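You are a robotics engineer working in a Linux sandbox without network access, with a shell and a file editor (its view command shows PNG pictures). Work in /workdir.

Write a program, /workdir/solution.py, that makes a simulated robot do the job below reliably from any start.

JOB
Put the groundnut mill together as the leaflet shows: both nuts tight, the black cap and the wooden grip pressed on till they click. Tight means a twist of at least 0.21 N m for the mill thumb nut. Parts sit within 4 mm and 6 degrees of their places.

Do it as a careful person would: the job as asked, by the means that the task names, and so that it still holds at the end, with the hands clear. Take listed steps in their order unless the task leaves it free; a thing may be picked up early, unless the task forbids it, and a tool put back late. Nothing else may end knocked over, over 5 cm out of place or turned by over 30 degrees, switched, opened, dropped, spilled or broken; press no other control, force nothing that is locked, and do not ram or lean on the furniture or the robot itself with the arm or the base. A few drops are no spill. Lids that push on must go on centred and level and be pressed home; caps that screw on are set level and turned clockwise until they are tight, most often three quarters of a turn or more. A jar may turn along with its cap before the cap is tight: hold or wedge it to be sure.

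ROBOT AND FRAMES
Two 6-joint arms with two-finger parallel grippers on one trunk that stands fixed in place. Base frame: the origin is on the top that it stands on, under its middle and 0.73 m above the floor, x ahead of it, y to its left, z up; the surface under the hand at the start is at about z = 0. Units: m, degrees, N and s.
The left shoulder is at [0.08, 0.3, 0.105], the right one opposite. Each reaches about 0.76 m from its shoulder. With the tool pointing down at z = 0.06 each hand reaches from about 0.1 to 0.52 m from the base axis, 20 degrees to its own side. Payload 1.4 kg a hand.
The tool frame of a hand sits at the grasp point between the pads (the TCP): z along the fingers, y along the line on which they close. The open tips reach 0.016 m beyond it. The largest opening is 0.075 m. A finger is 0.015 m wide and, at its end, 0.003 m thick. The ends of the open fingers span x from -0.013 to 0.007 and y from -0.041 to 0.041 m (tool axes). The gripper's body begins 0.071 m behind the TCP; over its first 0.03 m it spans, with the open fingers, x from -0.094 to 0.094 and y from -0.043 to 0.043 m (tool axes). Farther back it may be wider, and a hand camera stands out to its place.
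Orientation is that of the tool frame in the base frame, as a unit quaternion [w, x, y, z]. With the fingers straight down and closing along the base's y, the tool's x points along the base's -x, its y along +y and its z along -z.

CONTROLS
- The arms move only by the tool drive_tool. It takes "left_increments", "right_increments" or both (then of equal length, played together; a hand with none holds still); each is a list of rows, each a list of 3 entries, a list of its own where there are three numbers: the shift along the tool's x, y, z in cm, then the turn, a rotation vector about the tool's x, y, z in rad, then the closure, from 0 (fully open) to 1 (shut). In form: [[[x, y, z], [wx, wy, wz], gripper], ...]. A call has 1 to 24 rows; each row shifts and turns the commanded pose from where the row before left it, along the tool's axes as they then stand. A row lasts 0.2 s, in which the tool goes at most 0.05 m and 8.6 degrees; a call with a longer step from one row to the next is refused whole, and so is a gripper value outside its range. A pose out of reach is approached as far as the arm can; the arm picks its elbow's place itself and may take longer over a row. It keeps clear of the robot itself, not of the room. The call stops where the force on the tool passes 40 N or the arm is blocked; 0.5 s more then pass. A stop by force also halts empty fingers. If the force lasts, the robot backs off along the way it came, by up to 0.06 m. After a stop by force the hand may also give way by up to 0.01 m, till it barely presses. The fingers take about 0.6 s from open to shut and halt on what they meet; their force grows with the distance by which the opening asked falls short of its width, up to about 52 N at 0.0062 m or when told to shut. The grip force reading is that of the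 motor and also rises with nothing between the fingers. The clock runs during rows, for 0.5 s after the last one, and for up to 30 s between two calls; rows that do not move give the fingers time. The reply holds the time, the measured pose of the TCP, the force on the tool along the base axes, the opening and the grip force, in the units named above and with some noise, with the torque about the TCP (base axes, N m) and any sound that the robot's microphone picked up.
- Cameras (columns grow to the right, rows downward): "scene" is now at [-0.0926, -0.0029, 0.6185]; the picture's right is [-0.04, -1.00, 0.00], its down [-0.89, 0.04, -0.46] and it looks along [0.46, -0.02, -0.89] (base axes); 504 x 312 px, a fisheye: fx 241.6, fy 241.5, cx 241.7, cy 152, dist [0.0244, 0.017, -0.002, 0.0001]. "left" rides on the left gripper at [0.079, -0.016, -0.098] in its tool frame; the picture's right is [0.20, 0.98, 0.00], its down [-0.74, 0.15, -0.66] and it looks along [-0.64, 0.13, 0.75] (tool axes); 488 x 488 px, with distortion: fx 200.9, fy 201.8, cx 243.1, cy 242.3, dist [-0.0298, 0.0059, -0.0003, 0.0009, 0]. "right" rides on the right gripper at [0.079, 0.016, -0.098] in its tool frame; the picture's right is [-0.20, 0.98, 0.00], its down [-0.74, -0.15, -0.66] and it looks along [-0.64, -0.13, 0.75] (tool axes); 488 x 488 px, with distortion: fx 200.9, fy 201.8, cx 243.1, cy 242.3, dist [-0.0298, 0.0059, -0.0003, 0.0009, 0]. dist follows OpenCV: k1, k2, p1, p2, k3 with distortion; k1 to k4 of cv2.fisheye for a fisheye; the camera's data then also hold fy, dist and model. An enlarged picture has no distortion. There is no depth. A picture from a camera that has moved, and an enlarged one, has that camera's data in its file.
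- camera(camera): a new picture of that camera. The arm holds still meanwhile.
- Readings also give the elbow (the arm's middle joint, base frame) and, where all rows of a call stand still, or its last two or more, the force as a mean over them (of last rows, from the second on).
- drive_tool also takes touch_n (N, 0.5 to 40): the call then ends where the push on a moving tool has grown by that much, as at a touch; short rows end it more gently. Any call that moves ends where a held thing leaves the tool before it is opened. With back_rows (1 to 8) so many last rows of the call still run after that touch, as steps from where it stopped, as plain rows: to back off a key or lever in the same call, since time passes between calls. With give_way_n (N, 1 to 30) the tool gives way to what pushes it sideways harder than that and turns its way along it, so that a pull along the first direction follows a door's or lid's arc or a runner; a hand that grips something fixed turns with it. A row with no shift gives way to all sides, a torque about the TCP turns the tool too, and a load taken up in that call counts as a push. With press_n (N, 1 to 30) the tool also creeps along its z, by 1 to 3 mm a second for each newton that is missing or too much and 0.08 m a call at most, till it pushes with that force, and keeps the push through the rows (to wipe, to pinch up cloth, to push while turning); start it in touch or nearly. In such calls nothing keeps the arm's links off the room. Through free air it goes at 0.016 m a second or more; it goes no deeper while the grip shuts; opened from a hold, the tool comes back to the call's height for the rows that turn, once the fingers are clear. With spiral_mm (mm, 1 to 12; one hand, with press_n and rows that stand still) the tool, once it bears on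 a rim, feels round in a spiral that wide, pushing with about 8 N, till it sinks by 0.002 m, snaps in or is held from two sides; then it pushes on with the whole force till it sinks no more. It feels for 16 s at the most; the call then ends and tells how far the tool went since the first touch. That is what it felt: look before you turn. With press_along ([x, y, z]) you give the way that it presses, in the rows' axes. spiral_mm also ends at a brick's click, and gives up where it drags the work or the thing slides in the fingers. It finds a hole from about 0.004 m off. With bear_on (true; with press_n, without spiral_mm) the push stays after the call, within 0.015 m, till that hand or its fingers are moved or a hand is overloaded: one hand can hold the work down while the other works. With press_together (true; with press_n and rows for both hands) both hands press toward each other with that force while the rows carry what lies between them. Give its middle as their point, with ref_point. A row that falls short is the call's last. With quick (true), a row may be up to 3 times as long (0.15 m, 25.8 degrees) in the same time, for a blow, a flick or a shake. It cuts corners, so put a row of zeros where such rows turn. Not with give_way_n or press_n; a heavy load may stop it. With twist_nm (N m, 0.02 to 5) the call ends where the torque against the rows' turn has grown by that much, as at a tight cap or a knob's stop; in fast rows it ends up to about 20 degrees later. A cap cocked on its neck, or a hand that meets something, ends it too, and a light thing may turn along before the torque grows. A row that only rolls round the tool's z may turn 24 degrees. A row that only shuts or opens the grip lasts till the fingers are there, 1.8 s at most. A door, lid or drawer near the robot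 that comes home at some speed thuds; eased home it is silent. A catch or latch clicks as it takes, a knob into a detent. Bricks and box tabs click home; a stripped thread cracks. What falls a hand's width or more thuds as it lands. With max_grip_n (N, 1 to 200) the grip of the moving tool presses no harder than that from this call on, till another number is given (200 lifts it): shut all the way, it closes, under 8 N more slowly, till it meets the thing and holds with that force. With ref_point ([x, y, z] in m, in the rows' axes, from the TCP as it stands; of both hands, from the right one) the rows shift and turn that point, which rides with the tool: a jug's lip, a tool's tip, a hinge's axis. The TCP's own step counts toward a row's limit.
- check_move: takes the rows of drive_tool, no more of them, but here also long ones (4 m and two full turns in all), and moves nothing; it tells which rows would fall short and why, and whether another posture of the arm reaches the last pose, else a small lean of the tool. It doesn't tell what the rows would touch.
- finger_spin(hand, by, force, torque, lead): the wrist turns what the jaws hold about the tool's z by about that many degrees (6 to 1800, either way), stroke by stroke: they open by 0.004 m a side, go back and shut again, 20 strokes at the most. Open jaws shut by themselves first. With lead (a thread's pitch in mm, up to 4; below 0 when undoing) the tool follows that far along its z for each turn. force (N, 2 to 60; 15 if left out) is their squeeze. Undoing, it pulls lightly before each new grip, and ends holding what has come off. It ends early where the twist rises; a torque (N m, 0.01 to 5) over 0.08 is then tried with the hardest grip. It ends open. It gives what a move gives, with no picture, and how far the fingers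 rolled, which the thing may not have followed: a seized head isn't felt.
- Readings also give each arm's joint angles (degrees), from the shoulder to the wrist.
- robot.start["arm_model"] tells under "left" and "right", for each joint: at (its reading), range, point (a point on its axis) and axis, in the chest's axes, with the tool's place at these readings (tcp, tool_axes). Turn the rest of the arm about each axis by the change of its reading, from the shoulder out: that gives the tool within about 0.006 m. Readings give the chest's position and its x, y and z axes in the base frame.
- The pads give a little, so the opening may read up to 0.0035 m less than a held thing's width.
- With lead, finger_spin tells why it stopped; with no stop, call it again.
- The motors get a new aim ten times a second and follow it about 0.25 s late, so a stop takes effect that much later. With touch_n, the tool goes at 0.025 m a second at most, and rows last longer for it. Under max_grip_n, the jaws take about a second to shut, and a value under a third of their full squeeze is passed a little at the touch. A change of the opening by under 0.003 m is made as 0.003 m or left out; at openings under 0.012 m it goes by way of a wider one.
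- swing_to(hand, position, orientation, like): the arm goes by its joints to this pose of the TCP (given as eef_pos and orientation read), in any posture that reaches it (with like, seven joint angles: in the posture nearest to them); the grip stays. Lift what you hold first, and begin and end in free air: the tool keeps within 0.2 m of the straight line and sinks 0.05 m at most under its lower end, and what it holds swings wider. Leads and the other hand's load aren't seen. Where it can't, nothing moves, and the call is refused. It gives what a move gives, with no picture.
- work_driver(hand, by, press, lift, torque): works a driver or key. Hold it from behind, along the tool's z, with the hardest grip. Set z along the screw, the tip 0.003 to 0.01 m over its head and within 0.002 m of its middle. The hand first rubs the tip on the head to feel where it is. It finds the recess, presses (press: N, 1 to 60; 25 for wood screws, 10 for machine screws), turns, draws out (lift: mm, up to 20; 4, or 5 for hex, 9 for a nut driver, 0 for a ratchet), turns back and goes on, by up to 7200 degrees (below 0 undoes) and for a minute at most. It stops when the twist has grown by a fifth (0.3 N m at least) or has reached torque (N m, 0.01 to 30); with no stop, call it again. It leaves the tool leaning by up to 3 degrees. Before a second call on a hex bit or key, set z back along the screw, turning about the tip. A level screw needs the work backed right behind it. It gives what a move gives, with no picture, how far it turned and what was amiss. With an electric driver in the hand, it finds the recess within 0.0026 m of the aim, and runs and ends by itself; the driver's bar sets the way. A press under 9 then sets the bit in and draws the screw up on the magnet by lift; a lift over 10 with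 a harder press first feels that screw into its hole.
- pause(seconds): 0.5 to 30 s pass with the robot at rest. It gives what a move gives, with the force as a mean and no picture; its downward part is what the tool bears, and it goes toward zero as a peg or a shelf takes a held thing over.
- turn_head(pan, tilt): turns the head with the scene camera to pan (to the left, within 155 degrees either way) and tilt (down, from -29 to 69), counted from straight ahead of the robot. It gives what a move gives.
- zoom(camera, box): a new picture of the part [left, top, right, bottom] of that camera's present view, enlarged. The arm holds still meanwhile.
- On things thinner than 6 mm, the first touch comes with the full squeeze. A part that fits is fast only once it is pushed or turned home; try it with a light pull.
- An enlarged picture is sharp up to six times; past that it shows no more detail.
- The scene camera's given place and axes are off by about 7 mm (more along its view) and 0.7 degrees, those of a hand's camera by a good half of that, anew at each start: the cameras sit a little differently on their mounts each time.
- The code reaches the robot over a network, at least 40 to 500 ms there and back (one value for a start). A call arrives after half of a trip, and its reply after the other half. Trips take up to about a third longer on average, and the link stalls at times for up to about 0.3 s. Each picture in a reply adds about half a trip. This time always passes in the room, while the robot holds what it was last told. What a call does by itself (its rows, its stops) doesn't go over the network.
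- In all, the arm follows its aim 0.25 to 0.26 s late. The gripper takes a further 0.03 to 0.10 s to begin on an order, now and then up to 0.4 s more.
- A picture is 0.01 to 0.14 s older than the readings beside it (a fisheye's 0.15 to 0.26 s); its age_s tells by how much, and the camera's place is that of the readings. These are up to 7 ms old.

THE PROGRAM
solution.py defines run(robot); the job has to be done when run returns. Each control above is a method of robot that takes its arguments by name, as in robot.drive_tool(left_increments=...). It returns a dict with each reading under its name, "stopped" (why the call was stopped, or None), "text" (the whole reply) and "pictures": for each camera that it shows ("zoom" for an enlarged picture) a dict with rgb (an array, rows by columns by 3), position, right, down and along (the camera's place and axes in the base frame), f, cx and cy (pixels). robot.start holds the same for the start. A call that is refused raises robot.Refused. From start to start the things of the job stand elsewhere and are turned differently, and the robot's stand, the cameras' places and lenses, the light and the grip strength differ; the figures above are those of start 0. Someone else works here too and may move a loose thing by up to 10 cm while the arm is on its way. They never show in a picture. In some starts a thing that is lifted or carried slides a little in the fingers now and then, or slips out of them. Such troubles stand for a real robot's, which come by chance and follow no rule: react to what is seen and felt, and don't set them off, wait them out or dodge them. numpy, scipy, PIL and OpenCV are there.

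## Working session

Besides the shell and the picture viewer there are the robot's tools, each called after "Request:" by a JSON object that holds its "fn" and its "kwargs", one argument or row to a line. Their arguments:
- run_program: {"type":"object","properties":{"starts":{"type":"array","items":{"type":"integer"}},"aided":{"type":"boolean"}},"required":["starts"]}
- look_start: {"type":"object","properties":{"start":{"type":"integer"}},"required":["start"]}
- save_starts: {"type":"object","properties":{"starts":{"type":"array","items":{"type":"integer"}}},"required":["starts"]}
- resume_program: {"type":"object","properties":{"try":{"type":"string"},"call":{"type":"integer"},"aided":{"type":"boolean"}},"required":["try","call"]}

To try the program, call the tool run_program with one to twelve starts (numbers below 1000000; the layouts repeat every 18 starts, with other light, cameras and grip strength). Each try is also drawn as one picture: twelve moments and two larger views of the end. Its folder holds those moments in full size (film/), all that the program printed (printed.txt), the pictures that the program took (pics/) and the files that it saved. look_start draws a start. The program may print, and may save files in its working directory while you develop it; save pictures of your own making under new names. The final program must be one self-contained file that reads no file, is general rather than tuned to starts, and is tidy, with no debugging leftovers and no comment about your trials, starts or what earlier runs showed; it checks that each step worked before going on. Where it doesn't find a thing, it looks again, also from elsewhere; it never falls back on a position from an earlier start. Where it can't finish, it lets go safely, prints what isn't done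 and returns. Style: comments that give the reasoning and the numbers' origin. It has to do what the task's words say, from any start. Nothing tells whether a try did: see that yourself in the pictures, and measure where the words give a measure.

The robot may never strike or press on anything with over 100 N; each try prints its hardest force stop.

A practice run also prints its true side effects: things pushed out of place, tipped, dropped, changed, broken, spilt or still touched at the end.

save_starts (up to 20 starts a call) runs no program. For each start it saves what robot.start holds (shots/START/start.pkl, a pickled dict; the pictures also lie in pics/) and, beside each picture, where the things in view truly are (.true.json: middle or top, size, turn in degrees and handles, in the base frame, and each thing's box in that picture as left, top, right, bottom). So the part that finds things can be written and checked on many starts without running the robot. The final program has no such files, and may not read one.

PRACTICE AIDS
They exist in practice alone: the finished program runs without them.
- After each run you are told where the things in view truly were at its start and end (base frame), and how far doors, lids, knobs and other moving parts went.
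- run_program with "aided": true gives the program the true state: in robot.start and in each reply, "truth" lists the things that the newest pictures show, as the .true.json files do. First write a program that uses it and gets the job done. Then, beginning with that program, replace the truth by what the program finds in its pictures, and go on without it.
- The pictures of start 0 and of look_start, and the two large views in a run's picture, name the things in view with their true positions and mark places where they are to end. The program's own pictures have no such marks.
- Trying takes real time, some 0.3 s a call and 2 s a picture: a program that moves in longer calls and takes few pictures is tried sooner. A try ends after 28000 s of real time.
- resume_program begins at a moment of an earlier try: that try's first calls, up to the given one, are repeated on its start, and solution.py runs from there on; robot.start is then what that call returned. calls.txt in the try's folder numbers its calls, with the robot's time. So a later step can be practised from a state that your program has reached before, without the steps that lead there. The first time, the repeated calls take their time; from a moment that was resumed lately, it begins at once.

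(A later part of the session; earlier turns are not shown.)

Request:
{"fn": "run_program", "kwargs": {
  "starts": [120,121,122,123,124,125,126,127,128,129,130,131],
  "aided": true
}}

```text
start 120: the program ran to its end; ended at 2581 s after 1136 calls; force stops 0; side effects: none; picture: runs/055_start120/film.png
truly, at the start (base frame, m): paste bowl middle [0.477, 0.326, 0.017], turned -121.0 degrees; mill spindle middle [0.528, -0.113, 0.1], turned -87.0 degrees; lower burr middle [0.339, -0.196, 0.008], turned -26.0 degrees; upper burr middle [0.248, -0.164, 0.011], turned -90.0 degrees; feed worm middle [0.322, -0.108, 0.017], turned -17.0 degrees; mill hopper middle [0.219, 0.302, 0.026], turned 168.0 degrees; bridge bar middle [0.229, 0.086, 0.007], turned 141.0 degrees; spacer collar middle [0.49, -0.223, 0.015], turned -56.0 degrees; mill crank middle [0.516, 0.17, 0.021], turned -71.0 degrees; mill thumb nut middle [0.108, 0.029, 0.01], turned -21.0 degrees; mill thumb nut middle [0.613, -0.209, 0.01], turned 25.0 degrees; spindle cap middle [0.416, -0.127, 0.01], turned 133.0 degrees; crank grip middle [0.27, -0.035, 0.014], turned -29.0 degrees; little burner cap middle [0.475, -0.335, 0.008], turned -90.0 degrees; square pan support middle [0.32, -0.385, 0.023], turned -90.0 degrees; burner crown middle [0.475, -0.43, 0.011], turned -90.0 degrees
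truly, at the end (base frame, m): paste bowl middle [0.406, 0.071, 0.047], turned -131.0 degrees; mill spindle middle [0.405, 0.07, 0.124], turned -30.0 degrees; lower burr middle [0.406, 0.071, 0.07], turned 1.0 degrees; upper burr middle [0.405, 0.071, 0.088], turned -65.0 degrees; feed worm middle [0.405, 0.07, 0.115], turned -30.0 degrees; mill hopper middle [0.406, 0.07, 0.12], turned 90.0 degrees; bridge bar middle [0.405, 0.071, 0.153], turned 90.0 degrees; spacer collar middle [0.405, 0.07, 0.175], turned 29.0 degrees; mill crank middle [0.406, 0.024, 0.209], turned -88.0 degrees; mill thumb nut middle [0.405, 0.142, 0.169], turned 37.0 degrees; mill thumb nut middle [0.405, -0.002, 0.169], turned 48.0 degrees; spindle cap middle [0.405, 0.069, 0.216], turned 68.0 degrees; crank grip middle [0.408, -0.024, 0.229], turned -126.0 degrees
37 the bowl has slipped out of the fingers; 159 the upper burr has slipped out of the fingers; 257 the hopper has slipped out of the fingers; 333 the bridge has slipped out of the fingers; 402 the nut has slipped out of the fingers; 685 the collar has slipped out of the fingers; 720 the collar is not where it was; 777 the crank has slipped out of the fingers; 892 the cap has slipped out of the fingers; 1022 the grip has slipped out of the fingers; The mill is together.

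start 121: the program ran to its end; ended at 2482 s after 1281 calls; force stops 0; side effects: none; picture: runs/055_start121/film.png
truly, at the start (base frame, m): paste bowl middle [0.497, 0.353, 0.017], turned 142.0 degrees; mill spindle middle [0.484, -0.051, 0.1], turned -94.0 degrees; lower burr middle [0.123, 0.064, 0.008], turned 23.0 degrees; upper burr middle [0.354, -0.127, 0.011], turned -169.0 degrees; feed worm middle [0.21, 0.091, 0.017], turned -77.0 degrees; mill hopper middle [0.294, 0.343, 0.026], turned -150.0 degrees; bridge bar middle [0.28, 0.156, 0.007], turned 95.0 degrees; spacer collar middle [0.59, -0.206, 0.015], turned 46.0 degrees; mill crank middle [0.56, 0.172, 0.021], turned -85.0 degrees; mill thumb nut middle [0.403, -0.053, 0.01], turned 106.0 degrees; mill thumb nut middle [0.172, -0.09, 0.01], turned 38.0 degrees; spindle cap middle [0.307, -0.216, 0.01], turned -30.0 degrees; crank grip middle [0.273, -0.096, 0.014], turned 82.0 degrees; square pan support middle [0.32, -0.335, 0.023], turned -90.0 degrees; little burner cap middle [0.475, -0.285, 0.008], turned -90.0 degrees; burner crown middle [0.475, -0.38, 0.011], turned -90.0 degrees
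truly, at the end (base frame, m): paste bowl middle [0.405, 0.121, 0.047], turned 98.0 degrees; mill spindle middle [0.405, 0.12, 0.124], turned -67.0 degrees; lower burr middle [0.405, 0.12, 0.07], turned 113.0 degrees; upper burr middle [0.405, 0.12, 0.088], turned -144.0 degrees; feed worm middle [0.405, 0.12, 0.115], turned -71.0 degrees; mill hopper middle [0.405, 0.121, 0.12], turned 90.0 degrees; bridge bar middle [0.405, 0.121, 0.153], turned 91.0 degrees; spacer collar middle [0.404, 0.12, 0.175], turned 144.0 degrees; mill crank middle [0.422, 0.077, 0.208], turned -67.0 degrees; mill thumb nut middle [0.405, 0.048, 0.169], turned 43.0 degrees; mill thumb nut middle [0.405, 0.192, 0.169], turned 74.0 degrees; spindle cap middle [0.165, 0.052, 0.013], turned -64.0 degrees; crank grip middle [0.273, -0.096, 0.014], turned 82.0 degrees; mill stand middle [0.405, 0.12, 0.089], turned -90.0 degrees; spindle holder middle [0.483, -0.052, 0.023], turned -94.0 degrees; leaflet middle [0.695, 0.072, 0.133], turned -91.0 degrees
142 the upper burr has slipped out of the fingers; 256 the hopper has slipped out of the fingers; 312 the bridge has slipped out of the fingers; 387 the nut has slipped out of the fingers; 718 the crank has slipped out of the fingers; 783 the cap has slipped out of the fingers; 930 the right hand has caught on something; 967 the right hand has caught on something; 1065 the right hand has caught on something; 1155 the right hand has caught on something; 1242 the right hand has caught on something; 1266 the right hand has caught on something; 1268 there is nowhere to put the cap down; 1270 there is nowhere to put the cap down; 1271 there is nowhere to put the cap down; 1272 there is nowhere to put the cap down; 1273 there is nowhere to put the cap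 down; 1274 there is nowhere to put the cap down; 1275 there is nowhere to put the cap down; Giving up: there is nowhere to put the cap down. Not done: cap, grip
1276 there is nowhere to put the cap down; 1278 there is nowhere to put the cap down; 1280 there is nowhere to put the cap down; The hands could not be taken clear.

start 122: the program ran to its end; ended at 3653 s after 1366 calls; force stops 0; side effects: none; picture: runs/055_start122/film.png
truly, at the start (base frame, m): paste bowl middle [0.393, 0.515, 0.017], turned -100.0 degrees; mill spindle middle [0.513, 0.026, 0.1], turned -86.0 degrees; lower burr middle [0.164, 0.291, 0.008], turned 143.0 degrees; upper burr middle [0.34, -0.036, 0.011], turned 85.0 degrees; feed worm middle [0.302, 0.309, 0.017], turned 28.0 degrees; mill hopper middle [0.211, 0.494, 0.026], turned 160.0 degrees; bridge bar middle [0.258, 0.181, 0.007], turned -83.0 degrees; spacer collar middle [0.506, 0.15, 0.015], turned -162.0 degrees; mill crank middle [0.539, 0.272, 0.021], turned -98.0 degrees; mill thumb nut middle [0.398, 0.099, 0.01], turned -83.0 degrees; mill thumb nut middle [0.347, 0.038, 0.01], turned -113.0 degrees; spindle cap middle [0.322, 0.089, 0.01], turned -83.0 degrees; crank grip middle [0.607, -0.064, 0.014], turned -96.0 degrees; mill stand middle [0.405, 0.27, 0.089], turned -90.0 degrees; burner crown middle [0.475, -0.23, 0.011], turned -90.0 degrees; one-ring cooker middle [0.448, -0.42, 0.04], turned -90.0 degrees
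truly, at the end (base frame, m): paste bowl middle [0.405, 0.269, 0.047], turned -151.0 degrees; mill spindle middle [0.405, 0.27, 0.124], turned -60.0 degrees; lower burr middle [0.405, 0.269, 0.07], turned 148.0 degrees; upper burr middle [0.405, 0.269, 0.088], turned 126.0 degrees; feed worm middle [0.405, 0.27, 0.115], turned 29.0 degrees; mill hopper middle [0.405, 0.27, 0.12], turned 90.0 degrees; bridge bar middle [0.404, 0.27, 0.153], turned -90.0 degrees; spacer collar middle [0.406, 0.27, 0.175], turned 178.0 degrees; mill crank middle [0.518, 0.279, 0.021], turned -136.0 degrees; mill thumb nut middle [0.405, 0.198, 0.169], turned -74.0 degrees; mill thumb nut middle [0.405, 0.342, 0.169], turned -85.0 degrees; spindle cap middle [0.322, 0.089, 0.01], turned -83.0 degrees; crank grip middle [0.607, -0.064, 0.014], turned -96.0 degrees
22 the bowl is not where it was; 45 the bowl has slipped out of the fingers; 145 the lower burr has slipped out of the fingers; 226 the upper burr has slipped out of the fingers; 314 the hopper has slipped out of the fingers; 380 the bridge has slipped out of the fingers; 479 the nut has slipped out of the fingers; 720 the collar has slipped out of the fingers; 782 the crank has slipped out of the fingers; 827 the crank does not show; 858 the fingers closed to 0 mm on the crank; 908 the crank does not show; 957 the crank does not show; 978 the crank is not where it was; 1024 the crank does not show; 1074 the crank does not show; 1116 the crank does not show; 1164 the crank does not show; 1212 the crank does not show; 1260 the crank does not show; 1315 the crank does not show; 1363 the crank does not show; Giving up: the crank does not show. Not done: crank, cap, grip

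start 123: the program ran to its end; ended at 1748 s after 958 calls; force stops 0; side effects: none; picture: runs/055_start123/film.png
truly, at the start (base frame, m): paste bowl middle [0.517, 0.312, 0.017], turned -89.0 degrees; mill spindle middle [0.453, -0.172, 0.1], turned -88.0 degrees; lower burr middle [0.253, -0.071, 0.008], turned 175.0 degrees; upper burr middle [0.164, -0.179, 0.011], turned -93.0 degrees; feed worm middle [0.28, 0.068, 0.017], turned -163.0 degrees; mill hopper middle [0.23, 0.296, 0.026], turned 126.0 degrees; bridge bar middle [0.211, 0.083, 0.007], turned 78.0 degrees; spacer collar middle [0.459, -0.091, 0.015], turned 156.0 degrees; mill crank middle [0.541, 0.099, 0.021], turned 65.0 degrees; mill thumb nut middle [0.553, -0.153, 0.01], turned 99.0 degrees; mill thumb nut middle [0.538, -0.031, 0.01], turned -51.0 degrees; spindle cap middle [0.395, -0.078, 0.01], turned -127.0 degrees; crank grip middle [0.3, -0.226, 0.014], turned -170.0 degrees; little burner cap middle [0.475, -0.335, 0.008], turned -90.0 degrees; square pan support middle [0.32, -0.385, 0.023], turned -90.0 degrees; spindle holder middle [0.453, -0.172, 0.023], turned -88.0 degrees
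truly, at the end (base frame, m): paste bowl middle [0.406, 0.071, 0.047], turned -118.0 degrees; mill spindle middle [0.405, 0.07, 0.124], turned 32.0 degrees; lower burr middle [0.405, 0.07, 0.07], turned -166.0 degrees; upper burr middle [0.405, 0.07, 0.088], turned -34.0 degrees; feed worm middle [0.405, 0.07, 0.115], turned -133.0 degrees; mill hopper middle [0.406, 0.071, 0.12], turned 90.0 degrees; bridge bar middle [0.405, 0.071, 0.153], turned 90.0 degrees; spacer collar middle [0.405, 0.07, 0.175], turned -175.0 degrees; mill crank middle [0.406, 0.024, 0.209], turned -88.0 degrees; mill thumb nut middle [0.405, 0.142, 0.169], turned 163.0 degrees; mill thumb nut middle [0.405, -0.002, 0.169], turned -40.0 degrees; spindle cap middle [0.405, 0.069, 0.216], turned -39.0 degrees; crank grip middle [0.407, -0.024, 0.23], turned 172.0 degrees
33 the bowl has slipped out of the fingers; 132 the lower burr has slipped out of the fingers; 251 the hopper has slipped out of the fingers; 326 the bridge has slipped out of the fingers; 409 the nut has slipped out of the fingers; The mill is together.

start 124: the program ran to its end; ended at 2734 s after 1666 calls; force stops 0; side effects: none; picture: runs/055_start124/film.png
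truly, at the start (base frame, m): paste bowl middle [0.415, 0.504, 0.017], turned -118.0 degrees; mill spindle middle [0.43, 0.064, 0.1], turned -70.0 degrees; lower burr middle [0.177, 0.112, 0.008], turned 53.0 degrees; upper burr middle [0.288, 0.095, 0.011], turned 27.0 degrees; feed worm middle [0.169, 0.279, 0.017], turned -91.0 degrees; mill hopper middle [0.206, 0.495, 0.026], turned -24.0 degrees; bridge bar middle [0.292, 0.275, 0.007], turned -81.0 degrees; spacer collar middle [0.528, 0.136, 0.015], turned -143.0 degrees; mill crank middle [0.524, 0.315, 0.021], turned -91.0 degrees; mill thumb nut middle [0.393, -0.042, 0.01], turned -53.0 degrees; mill thumb nut middle [0.194, 0.227, 0.01], turned 147.0 degrees; spindle cap middle [0.177, 0.006, 0.01], turned -103.0 degrees; crank grip middle [0.265, -0.005, 0.014], turned 112.0 degrees; mill stand middle [0.405, 0.27, 0.089], turned -90.0 degrees; burner crown middle [0.475, -0.23, 0.011], turned -90.0 degrees; one-ring cooker middle [0.448, -0.42, 0.04], turned -90.0 degrees
truly, at the end (base frame, m): paste bowl middle [0.406, 0.27, 0.047], turned -148.0 degrees; mill spindle middle [0.405, 0.27, 0.124], turned -41.0 degrees; lower burr middle [0.405, 0.27, 0.07], turned -168.0 degrees; upper burr middle [0.405, 0.27, 0.088], turned 66.0 degrees; feed worm middle [0.405, 0.27, 0.115], turned -79.0 degrees; mill hopper middle [0.405, 0.27, 0.12], turned -89.0 degrees; bridge bar middle [0.405, 0.271, 0.153], turned -89.0 degrees; mill crank middle [0.36, 0.255, 0.208], turned -161.0 degrees; mill thumb nut middle [0.405, 0.198, 0.169], turned -37.0 degrees; mill thumb nut middle [0.405, 0.342, 0.169], turned 164.0 degrees; spindle cap middle [0.159, 0.037, 0.01], turned -160.0 degrees; crank grip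 middle [0.265, -0.005, 0.014], turned 112.0 degrees
22 the bowl is not where it was; 47 the bowl has slipped out of the fingers; 135 the lower burr has slipped out of the fingers; 197 the upper burr has slipped out of the fingers; 312 the hopper has slipped out of the fingers; 641 the collar has slipped out of the fingers; 758 the cap has slipped out of the fingers; 842 the left hand has caught on something; 931 the cap does not go on; 1001 the left hand has caught on something; 1040 the left hand has caught on something; 1097 the left hand has caught on something; 1161 the left hand has caught on something; 1244 the left hand has caught on something; 1299 the left hand has caught on something; 1360 the left hand has caught on something; 1435 the left hand has caught on something; 1506 the left hand has caught on something; 1555 the left hand has caught on something; 1656 the left hand has caught on something; Giving up: the left hand has caught on something. Not done: cap, grip

start 125: the program ran to its end; ended at 2571 s after 1500 calls; force stops 0; side effects: none; picture: runs/055_start125/film.png
truly, at the start (base frame, m): paste bowl middle [0.494, 0.271, 0.017], turned 113.0 degrees; mill spindle middle [0.51, -0.102, 0.1], turned -76.0 degrees; lower burr middle [0.382, -0.225, 0.008], turned -170.0 degrees; upper burr middle [0.285, -0.242, 0.011], turned -104.0 degrees; feed worm middle [0.177, -0.156, 0.017], turned 44.0 degrees; mill hopper middle [0.296, 0.298, 0.026], turned -133.0 degrees; bridge bar middle [0.195, 0.018, 0.007], turned -137.0 degrees; spacer collar middle [0.301, -0.029, 0.015], turned -42.0 degrees; mill crank middle [0.535, 0.105, 0.021], turned -79.0 degrees; mill thumb nut middle [0.279, -0.101, 0.01], turned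 -102.0 degrees; mill thumb nut middle [0.534, -0.201, 0.01], turned -133.0 degrees; spindle cap middle [0.406, -0.115, 0.01], turned -178.0 degrees; crank grip middle [0.243, -0.155, 0.014], turned 172.0 degrees; little burner cap middle [0.475, -0.335, 0.008], turned -90.0 degrees; square pan support middle [0.32, -0.385, 0.023], turned -90.0 degrees; burner crown middle [0.475, -0.43, 0.011], turned -90.0 degrees
truly, at the end (base frame, m): paste bowl middle [0.405, 0.07, 0.047], turned 93.0 degrees; mill spindle middle [0.405, 0.07, 0.124], turned -90.0 degrees; lower burr middle [0.405, 0.07, 0.07], turned -120.0 degrees; upper burr middle [0.405, 0.07, 0.088], turned -41.0 degrees; feed worm middle [0.405, 0.07, 0.115], turned 18.0 degrees; mill hopper middle [0.405, 0.071, 0.12], turned 90.0 degrees; bridge bar middle [0.405, 0.071, 0.153], turned -89.0 degrees; spacer collar middle [0.405, 0.07, 0.175], turned 6.0 degrees; mill crank middle [0.405, 0.023, 0.209], turned -90.0 degrees; mill thumb nut middle [0.405, -0.002, 0.169], turned -118.0 degrees; mill thumb nut middle [0.405, 0.142, 0.169], turned -71.0 degrees; spindle cap middle [0.405, 0.069, 0.216], turned 164.0 degrees; crank grip middle [0.405, -0.024, 0.229], turned -151.0 degrees
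33 the bowl has slipped out of the fingers; 156 the upper burr has slipped out of the fingers; 247 the hopper has slipped out of the fingers; 356 the nut has slipped out of the fingers; 668 the crank has slipped out of the fingers; 842 the crank does not go on; 912 a move would leave the arm's reach; 1023 the crank does not go on; 1137 the crank does not go on; 1214 the left hand was stopped: it was out of reach; 1216 the left arm was stopped on its way: stopped in row 19 (left; 1359 the grip has slipped out of the fingers; The mill is together.

start 126: the program ran to its end; ended at 2144 s after 1057 calls; force stops 0; side effects: none; picture: runs/055_start126/film.png
truly, at the start (base frame, m): paste bowl middle [0.405, 0.283, 0.017], turned -98.0 degrees; mill spindle middle [0.418, -0.19, 0.1], turned -92.0 degrees; lower burr middle [0.153, -0.037, 0.008], turned 146.0 degrees; upper burr middle [0.243, -0.178, 0.011], turned -37.0 degrees; feed worm middle [0.384, -0.265, 0.017], turned 147.0 degrees; mill hopper middle [0.219, 0.271, 0.026], turned -176.0 degrees; bridge bar middle [0.127, 0.089, 0.007], turned 143.0 degrees; spacer collar middle [0.243, -0.285, 0.015], turned 36.0 degrees; mill crank middle [0.477, 0.083, 0.021], turned 99.0 degrees; mill thumb nut middle [0.346, -0.145, 0.01], turned -18.0 degrees; mill thumb nut middle [0.45, -0.318, 0.01], turned 32.0 degrees; spindle cap middle [0.256, -0.098, 0.01], turned -14.0 degrees; crank grip middle [0.603, -0.266, 0.014], turned -25.0 degrees; little burner cap middle [0.425, -0.385, 0.008], turned -90.0 degrees; spindle holder middle [0.418, -0.19, 0.023], turned -92.0 degrees; burner crown middle [0.425, -0.48, 0.011], turned -90.0 degrees
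truly, at the end (base frame, m): paste bowl middle [0.355, 0.02, 0.047], turned -119.0 degrees; mill spindle middle [0.355, 0.02, 0.124], turned 151.0 degrees; lower burr middle [0.354, 0.02, 0.07], turned -167.0 degrees; upper burr middle [0.355, 0.02, 0.088], turned -6.0 degrees; feed worm middle [0.355, 0.02, 0.115], turned -89.0 degrees; mill hopper middle [0.355, 0.02, 0.12], turned 91.0 degrees; bridge bar middle [0.354, 0.02, 0.153], turned 90.0 degrees; spacer collar middle [0.355, 0.02, 0.175], turned 96.0 degrees; mill crank middle [0.355, -0.027, 0.209], turned -90.0 degrees; mill thumb nut middle [0.355, 0.092, 0.169], turned -38.0 degrees; mill thumb nut middle [0.355, -0.052, 0.169], turned 46.0 degrees; spindle cap middle [0.355, 0.019, 0.216], turned -151.0 degrees; crank grip middle [0.355, -0.074, 0.229], turned 172.0 degrees
35 the bowl has slipped out of the fingers; 140 the lower burr has slipped out of the fingers; 198 the upper burr has slipped out of the fingers; 265 the worm has slipped out of the fingers; 336 the hopper has slipped out of the fingers; 415 the bridge has slipped out of the fingers; 486 the nut has slipped out of the fingers; 727 the collar has slipped out of the fingers; 817 the crank has slipped out of the fingers; The mill is together.

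start 127: the program ran to its end; ended at 2144 s after 1078 calls; force stops 0; side effects: none; picture: runs/055_start127/film.png
truly, at the start (base frame, m): paste bowl middle [0.408, 0.245, 0.017], turned -64.0 degrees; mill spindle middle [0.461, -0.197, 0.1], turned -90.0 degrees; lower burr middle [0.186, -0.157, 0.008], turned 150.0 degrees; upper burr middle [0.107, 0.11, 0.011], turned -171.0 degrees; feed worm middle [0.462, -0.311, 0.017], turned 120.0 degrees; mill hopper middle [0.218, 0.294, 0.026], turned -130.0 degrees; bridge bar middle [0.198, 0.054, 0.007], turned -107.0 degrees; spacer collar middle [0.628, -0.239, 0.015], turned -133.0 degrees; mill crank middle [0.479, -0.002, 0.021], turned -90.0 degrees; mill thumb nut middle [0.314, -0.135, 0.01], turned 94.0 degrees; mill thumb nut middle [0.465, -0.116, 0.01], turned 116.0 degrees; spindle cap middle [0.231, -0.29, 0.01], turned 120.0 degrees; crank grip middle [0.359, -0.193, 0.014], turned 180.0 degrees; little burner cap middle [0.425, -0.385, 0.008], turned -90.0 degrees; spindle holder middle [0.461, -0.197, 0.023], turned -90.0 degrees; burner crown middle [0.425, -0.48, 0.011], turned -90.0 degrees
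truly, at the end (base frame, m): paste bowl middle [0.354, 0.02, 0.047], turned -85.0 degrees; mill spindle middle [0.355, 0.02, 0.124], turned -29.0 degrees; lower burr middle [0.355, 0.02, 0.07], turned 179.0 degrees; upper burr middle [0.355, 0.02, 0.088], turned 133.0 degrees; feed worm middle [0.355, 0.02, 0.115], turned 151.0 degrees; mill hopper middle [0.354, 0.019, 0.12], turned -90.0 degrees; bridge bar middle [0.355, 0.02, 0.153], turned -89.0 degrees; spacer collar middle [0.355, 0.019, 0.175], turned 107.0 degrees; mill crank middle [0.355, -0.027, 0.209], turned -89.0 degrees; mill thumb nut middle [0.355, -0.052, 0.169], turned 91.0 degrees; mill thumb nut middle [0.355, 0.092, 0.169], turned 113.0 degrees; spindle cap middle [0.355, 0.018, 0.216], turned -161.0 degrees; crank grip middle [0.356, -0.075, 0.229], turned 152.0 degrees
35 the bowl has slipped out of the fingers; 126 the lower burr has slipped out of the fingers; 179 the upper burr has slipped out of the fingers; 238 the worm has slipped out of the fingers; 298 the hopper has slipped out of the fingers; 360 the bridge has slipped out of the fingers; 688 the collar has slipped out of the fingers; 769 the crank has slipped out of the fingers; 848 the cap has slipped out of the fingers; 943 the grip has slipped out of the fingers; The mill is together.

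start 128: the program ran to its end; ended at 2103 s after 728 calls; force stops 0; side effects: none; picture: runs/055_start128/film.png
truly, at the start (base frame, m): paste bowl middle [0.54, 0.321, 0.017], turned -179.0 degrees; mill spindle middle [0.471, -0.21, 0.1], turned -88.0 degrees; lower burr middle [0.226, -0.094, 0.008], turned 85.0 degrees; upper burr middle [0.132, 0.038, 0.011], turned 76.0 degrees; feed worm middle [0.406, 0.242, 0.017], turned -34.0 degrees; mill hopper middle [0.228, 0.261, 0.026], turned -3.0 degrees; bridge bar middle [0.246, 0.108, 0.007], turned -56.0 degrees; spacer collar middle [0.492, -0.099, 0.015], turned 168.0 degrees; mill crank middle [0.519, 0.035, 0.021], turned -82.0 degrees; mill thumb nut middle [0.484, 0.223, 0.01], turned -9.0 degrees; mill thumb nut middle [0.301, -0.038, 0.01], turned 126.0 degrees; spindle cap middle [0.302, -0.127, 0.01], turned -158.0 degrees; crank grip middle [0.091, -0.136, 0.013], turned 83.0 degrees; little burner cap middle [0.475, -0.335, 0.008], turned -90.0 degrees; spindle holder middle [0.471, -0.21, 0.023], turned -88.0 degrees; square pan support middle [0.32, -0.385, 0.023], turned -90.0 degrees
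truly, at the end (base frame, m): paste bowl middle [0.405, 0.069, 0.047], turned 161.0 degrees; mill spindle middle [0.522, -0.211, 0.044], turned -88.0 degrees; lower burr middle [0.226, -0.094, 0.008], turned 85.0 degrees; upper burr middle [0.132, 0.038, 0.011], turned 76.0 degrees; feed worm middle [0.406, 0.242, 0.017], turned -34.0 degrees; mill hopper middle [0.228, 0.261, 0.026], turned -3.0 degrees; bridge bar middle [0.246, 0.108, 0.007], turned -56.0 degrees; spacer collar middle [0.492, -0.099, 0.015], turned 168.0 degrees; mill crank middle [0.519, 0.035, 0.021], turned -82.0 degrees; mill thumb nut middle [0.484, 0.223, 0.01], turned -9.0 degrees; mill thumb nut middle [0.301, -0.038, 0.01], turned 126.0 degrees; spindle cap middle [0.302, -0.127, 0.01], turned -158.0 degrees; crank grip middle [0.091, -0.136, 0.013], turned 83.0 degrees
22 the bowl is not where it was; 48 the bowl has slipped out of the fingers; 107 the spindle has slipped out of the fingers; 165 the fingers closed to 0 mm on the spindle; 212 the spindle does not show; 257 the spindle does not show; 307 the fingers closed to 0 mm on the spindle; 357 the spindle does not show; 398 the spindle does not show; 449 the spindle does not show; 499 the spindle does not show; 549 the spindle does not show; 591 the spindle does not show; 637 the spindle does not show; 684 the spindle does not show; 725 the spindle does not show; Giving up: the spindle does not show. Not done: spindle, lower burr, upper burr, worm, hopper, bridge, nut, nut, collar, crank, cap, grip

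start 129: the program ran to its end; ended at 3346 s after 1545 calls; force stops 0; side effects: none; picture: runs/055_start129/film.png
truly, at the start (base frame, m): paste bowl middle [0.472, 0.343, 0.017], turned -78.0 degrees; mill spindle middle [0.49, -0.079, 0.1], turned -95.0 degrees; lower burr middle [0.313, -0.049, 0.008], turned -95.0 degrees; upper burr middle [0.185, -0.014, 0.011], turned -85.0 degrees; feed worm middle [0.282, 0.119, 0.017], turned 10.0 degrees; mill hopper middle [0.295, 0.369, 0.026], turned -179.0 degrees; bridge bar middle [0.223, 0.22, 0.007], turned 137.0 degrees; spacer collar middle [0.409, -0.097, 0.015], turned 131.0 degrees; mill crank middle [0.517, 0.055, 0.021], turned 73.0 degrees; mill thumb nut middle [0.57, -0.194, 0.01], turned -109.0 degrees; mill thumb nut middle [0.367, -0.185, 0.01], turned 74.0 degrees; spindle cap middle [0.417, -0.195, 0.01], turned -77.0 degrees; crank grip middle [0.492, -0.198, 0.014], turned -99.0 degrees; little burner cap middle [0.475, -0.285, 0.008], turned -90.0 degrees; square pan support middle [0.32, -0.335, 0.023], turned -90.0 degrees; burner crown middle [0.475, -0.38, 0.011], turned -90.0 degrees
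truly, at the end (base frame, m): paste bowl middle [0.406, 0.121, 0.047], turned -109.0 degrees; mill spindle middle [0.405, 0.12, 0.124], turned -70.0 degrees; lower burr middle [0.405, 0.12, 0.07], turned -67.0 degrees; upper burr middle [0.405, 0.12, 0.088], turned -43.0 degrees; feed worm middle [0.405, 0.12, 0.115], turned 21.0 degrees; mill hopper middle [0.405, 0.12, 0.12], turned 90.0 degrees; bridge bar middle [0.405, 0.12, 0.153], turned 89.0 degrees; spacer collar middle [0.404, 0.121, 0.175], turned 120.0 degrees; mill crank middle [0.269, -0.014, 0.012], turned 66.0 degrees; mill thumb nut middle [0.405, 0.192, 0.169], turned -53.0 degrees; mill thumb nut middle [0.405, 0.048, 0.169], turned 89.0 degrees; spindle cap middle [0.417, -0.195, 0.01], turned -77.0 degrees; crank grip middle [0.492, -0.198, 0.014], turned -99.0 degrees
145 the upper burr has slipped out of the fingers; 238 the hopper has slipped out of the fingers; 307 the bridge has slipped out of the fingers; 422 the nut has slipped out of the fingers; 878 the collar has slipped out of the fingers; 944 the crank has slipped out of the fingers; 1001 the crank does not show; 1057 the crank does not show; 1126 the left hand has caught on something; 1150 the left hand has caught on something; 1162 the crank is not where it was; 1207 the crank is not where it was; 1260 the crank does not show; 1308 the crank does not show; 1360 the crank does not show; 1410 the crank does not show; 1466 the crank does not show; 1525 the crank does not show; 1543 the crank is not where it was; Giving up: the crank is not where it was. Not done: crank, cap, grip

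start 130: the program ran to its end; ended at 4392 s after 1520 calls; force stops 0; side effects: none; picture: runs/055_start130/film.png
truly, at the start (base frame, m): paste bowl middle [0.406, 0.247, 0.017], turned -85.0 degrees; mill spindle middle [0.471, -0.175, 0.1], turned -87.0 degrees; lower burr middle [0.302, -0.255, 0.008], turned 0.0 degrees; upper burr middle [0.394, -0.276, 0.011], turned 158.0 degrees; feed worm middle [0.228, -0.092, 0.017], turned 117.0 degrees; mill hopper middle [0.24, 0.256, 0.026], turned 4.0 degrees; bridge bar middle [0.159, 0.137, 0.007], turned 158.0 degrees; spacer collar middle [0.07, -0.036, 0.015], turned -109.0 degrees; mill crank middle [0.488, 0.044, 0.021], turned 75.0 degrees; mill thumb nut middle [0.24, 0.001, 0.01], turned 78.0 degrees; mill thumb nut middle [0.359, -0.124, 0.01], turned -127.0 degrees; spindle cap middle [0.184, -0.225, 0.01], turned -28.0 degrees; crank grip middle [0.476, -0.071, 0.014], turned -129.0 degrees; little burner cap middle [0.425, -0.385, 0.008], turned -90.0 degrees; spindle holder middle [0.471, -0.175, 0.023], turned -87.0 degrees; burner crown middle [0.425, -0.48, 0.011], turned -90.0 degrees
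truly, at the end (base frame, m): paste bowl middle [0.355, 0.019, 0.047], turned -99.0 degrees; mill spindle middle [0.355, 0.021, 0.124], turned -59.0 degrees; lower burr middle [0.355, 0.021, 0.07], turned 28.0 degrees; upper burr middle [0.355, 0.021, 0.088], turned -160.0 degrees; feed worm middle [0.355, 0.021, 0.115], turned 136.0 degrees; mill hopper middle [0.355, 0.02, 0.12], turned -90.0 degrees; bridge bar middle [0.355, 0.02, 0.153], turned 90.0 degrees; spacer collar middle [-0.047, -0.112, 0.01], turned -24.0 degrees; mill crank middle [0.488, 0.044, 0.021], turned 75.0 degrees; mill thumb nut middle [0.355, -0.052, 0.169], turned 5.0 degrees; mill thumb nut middle [0.355, 0.092, 0.169], turned -150.0 degrees; spindle cap middle [0.184, -0.225, 0.01], turned -28.0 degrees; crank grip middle [0.476, -0.071, 0.014], turned -129.0 degrees
23 the bowl is not where it was; 48 the bowl has slipped out of the fingers; 192 the upper burr has slipped out of the fingers; 250 the worm has slipped out of the fingers; 325 the hopper has slipped out of the fingers; 400 the bridge has slipped out of the fingers; 782 the collar has slipped out of the fingers; 840 the collar does not show; 899 the collar does not show; 953 the collar does not show; 1016 the collar does not show; 1072 the collar does not show; 1125 the collar does not show; 1186 the collar does not show; 1244 the collar does not show; 1302 the collar does not show; 1355 the collar does not show; 1411 the collar does not show; 1463 the collar does not show; 1517 the collar does not show; Giving up: the collar does not show. Not done: collar, crank, cap, grip

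start 131: the program ran to its end; ended at 1485 s after 506 calls; force stops 0; side effects: none; picture: runs/055_start131/film.png
truly, at the start (base frame, m): paste bowl middle [0.423, 0.37, 0.017], turned -111.0 degrees; mill spindle middle [0.478, -0.024, 0.1], turned -80.0 degrees; lower burr middle [0.341, 0.011, 0.008], turned -73.0 degrees; upper burr middle [0.362, -0.147, 0.011], turned -61.0 degrees; feed worm middle [0.503, 0.13, 0.017], turned 10.0 degrees; mill hopper middle [0.246, 0.384, 0.026], turned 56.0 degrees; bridge bar middle [0.215, 0.157, 0.007], turned -110.0 degrees; spacer collar middle [0.471, -0.172, 0.015], turned 10.0 degrees; mill crank middle [0.489, 0.222, 0.021], turned -89.0 degrees; mill thumb nut middle [0.467, 0.08, 0.01], turned 25.0 degrees; mill thumb nut middle [0.163, -0.058, 0.01], turned 113.0 degrees; spindle cap middle [0.261, -0.15, 0.01], turned 55.0 degrees; crank grip middle [0.259, -0.077, 0.014], turned -38.0 degrees; burner crown middle [0.425, -0.33, 0.011], turned -90.0 degrees; little burner cap middle [0.425, -0.235, 0.008], turned -90.0 degrees; square pan support middle [0.27, -0.285, 0.023], turned -90.0 degrees
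truly, at the end (base frame, m): paste bowl middle [0.355, 0.171, 0.047], turned -140.0 degrees; mill spindle middle [0.586, -0.002, 0.028], turned -77.0 degrees; lower burr middle [0.341, 0.011, 0.008], turned -73.0 degrees; upper burr middle [0.362, -0.147, 0.011], turned -61.0 degrees; feed worm middle [0.503, 0.13, 0.017], turned 10.0 degrees; mill hopper middle [0.246, 0.384, 0.026], turned 56.0 degrees; bridge bar middle [0.215, 0.157, 0.007], turned -110.0 degrees; spacer collar middle [0.471, -0.172, 0.015], turned 10.0 degrees; mill crank middle [0.489, 0.222, 0.021], turned -89.0 degrees; mill thumb nut middle [0.467, 0.08, 0.01], turned 25.0 degrees; mill thumb nut middle [0.163, -0.058, 0.01], turned 113.0 degrees; spindle cap middle [0.261, -0.15, 0.01], turned 55.0 degrees; crank grip middle [0.259, -0.077, 0.014], turned -38.0 degrees
34 the bowl has slipped out of the fingers; 87 the spindle has slipped out of the fingers; 96 no arm can bring the spindle from where it lies; 97 no arm can bring the spindle from where it lies; 98 no arm can bring the spindle from where it lies; 126 the fingers closed to 0 mm on the spindle; 164 no arm can bring the spindle from where it lies; 210 the spindle does not show; 254 the spindle does not show; 300 the spindle does not show; 352 the spindle does not show; 401 the spindle does not show; 412 no arm can bring the spindle from where it lies; 457 the spindle does not show; 503 the spindle does not show; Giving up: the spindle does not show. Not done: spindle, lower burr, upper burr, worm, hopper, bridge, nut, nut, collar, crank, cap, grip
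```

```bash
cd /workdir; ls; ls dev dev/bak; ls runs | tail -20; wc -l dev/p*.py
```

```text
__pycache__
dev
dev_ctx5
pics
runs
shots
solution.py
start0
dev:
bak
build.sh
chain.py
dbg.py
e1.py
e10.py
e11.py
e12.py
e13.py
e14.py
e15.py
e2.py
e3.py
e4.py
e5.py
e6.py
e7.py
e8.py
e9.py
ed.py
err.pkl
exp2.py
exp3.py
expA.py
expB.py
expC.py
explib.py
harness.py
kin0.py
layouts.pkl
layouts_old.pkl
lg
log005.pkl
log006.pkl
main_dev.py
main_drop.py
main_probe.py
main_x.py
models0.py
mont.py
off.py
p1_geom.py
p2_vision.py
p3_models.py
p4_kin.py
p5_find.py
p6_arm.py
p7_plan.py
p8_table.py
p9_plan.py
pa_handle.py
pb_job.py
pf.py
pfit.py
pic
plan17.py
plan_hop.py
plan_top.py
probe1.pkl
pz_run.py
s1.py
s10.py
s11.py
s12.py
s2.py
s3.py
s4.py
s5.py
s6.py
s7.py
s8.py
s9.py
slips
stats.py
t1.py
t10.py
t100.py
t101.py
t11.py
t117.py
t118.py
t119.py
t12.py
t13.py
t2.py
t20.py
t21.py
t22.py
t23.py
t24.py
t25.py
t3.py
t30.py
t31.py
t32.py
t33.py
t34.py
t35.py
t36.py
t4.py
t40.py
t41.py
t42.py
t43.py
t44.py
t5.py
t50.py
t51.py
t52.py
t53.py
t54.py
t55.py
t56.py
t57.py
t58.py
t59.py
t6.py
t60.py
t61.py
t62.py
t63.py
t7.py
t70.py
t71.py
t72.py
t73.py
t74.py
t75.py
t76.py
t77.py
t78.py
t79.py
t8.py
t80.py
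t81.py
t82.py
t83.py
t84.py
t85.py
t86.py
t87.py
t88.py
t89.py
t9.py
t90.py
t91.py
t92.py
t93.py
t94.py
t95.py
t96.py
t97.py
vw.py

dev/bak:
final_052.py
v033
v036
v038
v041
v045
v046
v051
052_start114
052_start115
052_start116
052_start117
052_start118
052_start119
053_start108
053_start117
055_start120
055_start121
055_start122
055_start123
055_start124
055_start125
055_start126
055_start127
055_start128
055_start129
055_start130
055_start131
   276 dev/p1_geom.py
   184 dev/p2_vision.py
    93 dev/p3_models.py
    85 dev/p4_kin.py
   136 dev/p5_find.py
   222 dev/p6_arm.py
   254 dev/p7_plan.py
   477 dev/p8_table.py
   225 dev/p9_plan.py
   372 dev/pa_handle.py
   405 dev/pb_job.py
     8 dev/pf.py
    45 dev/pfit.py
    77 dev/plan17.py
    31 dev/plan_hop.py
    23 dev/plan_top.py
    19 dev/pz_run.py
  2932 total
```

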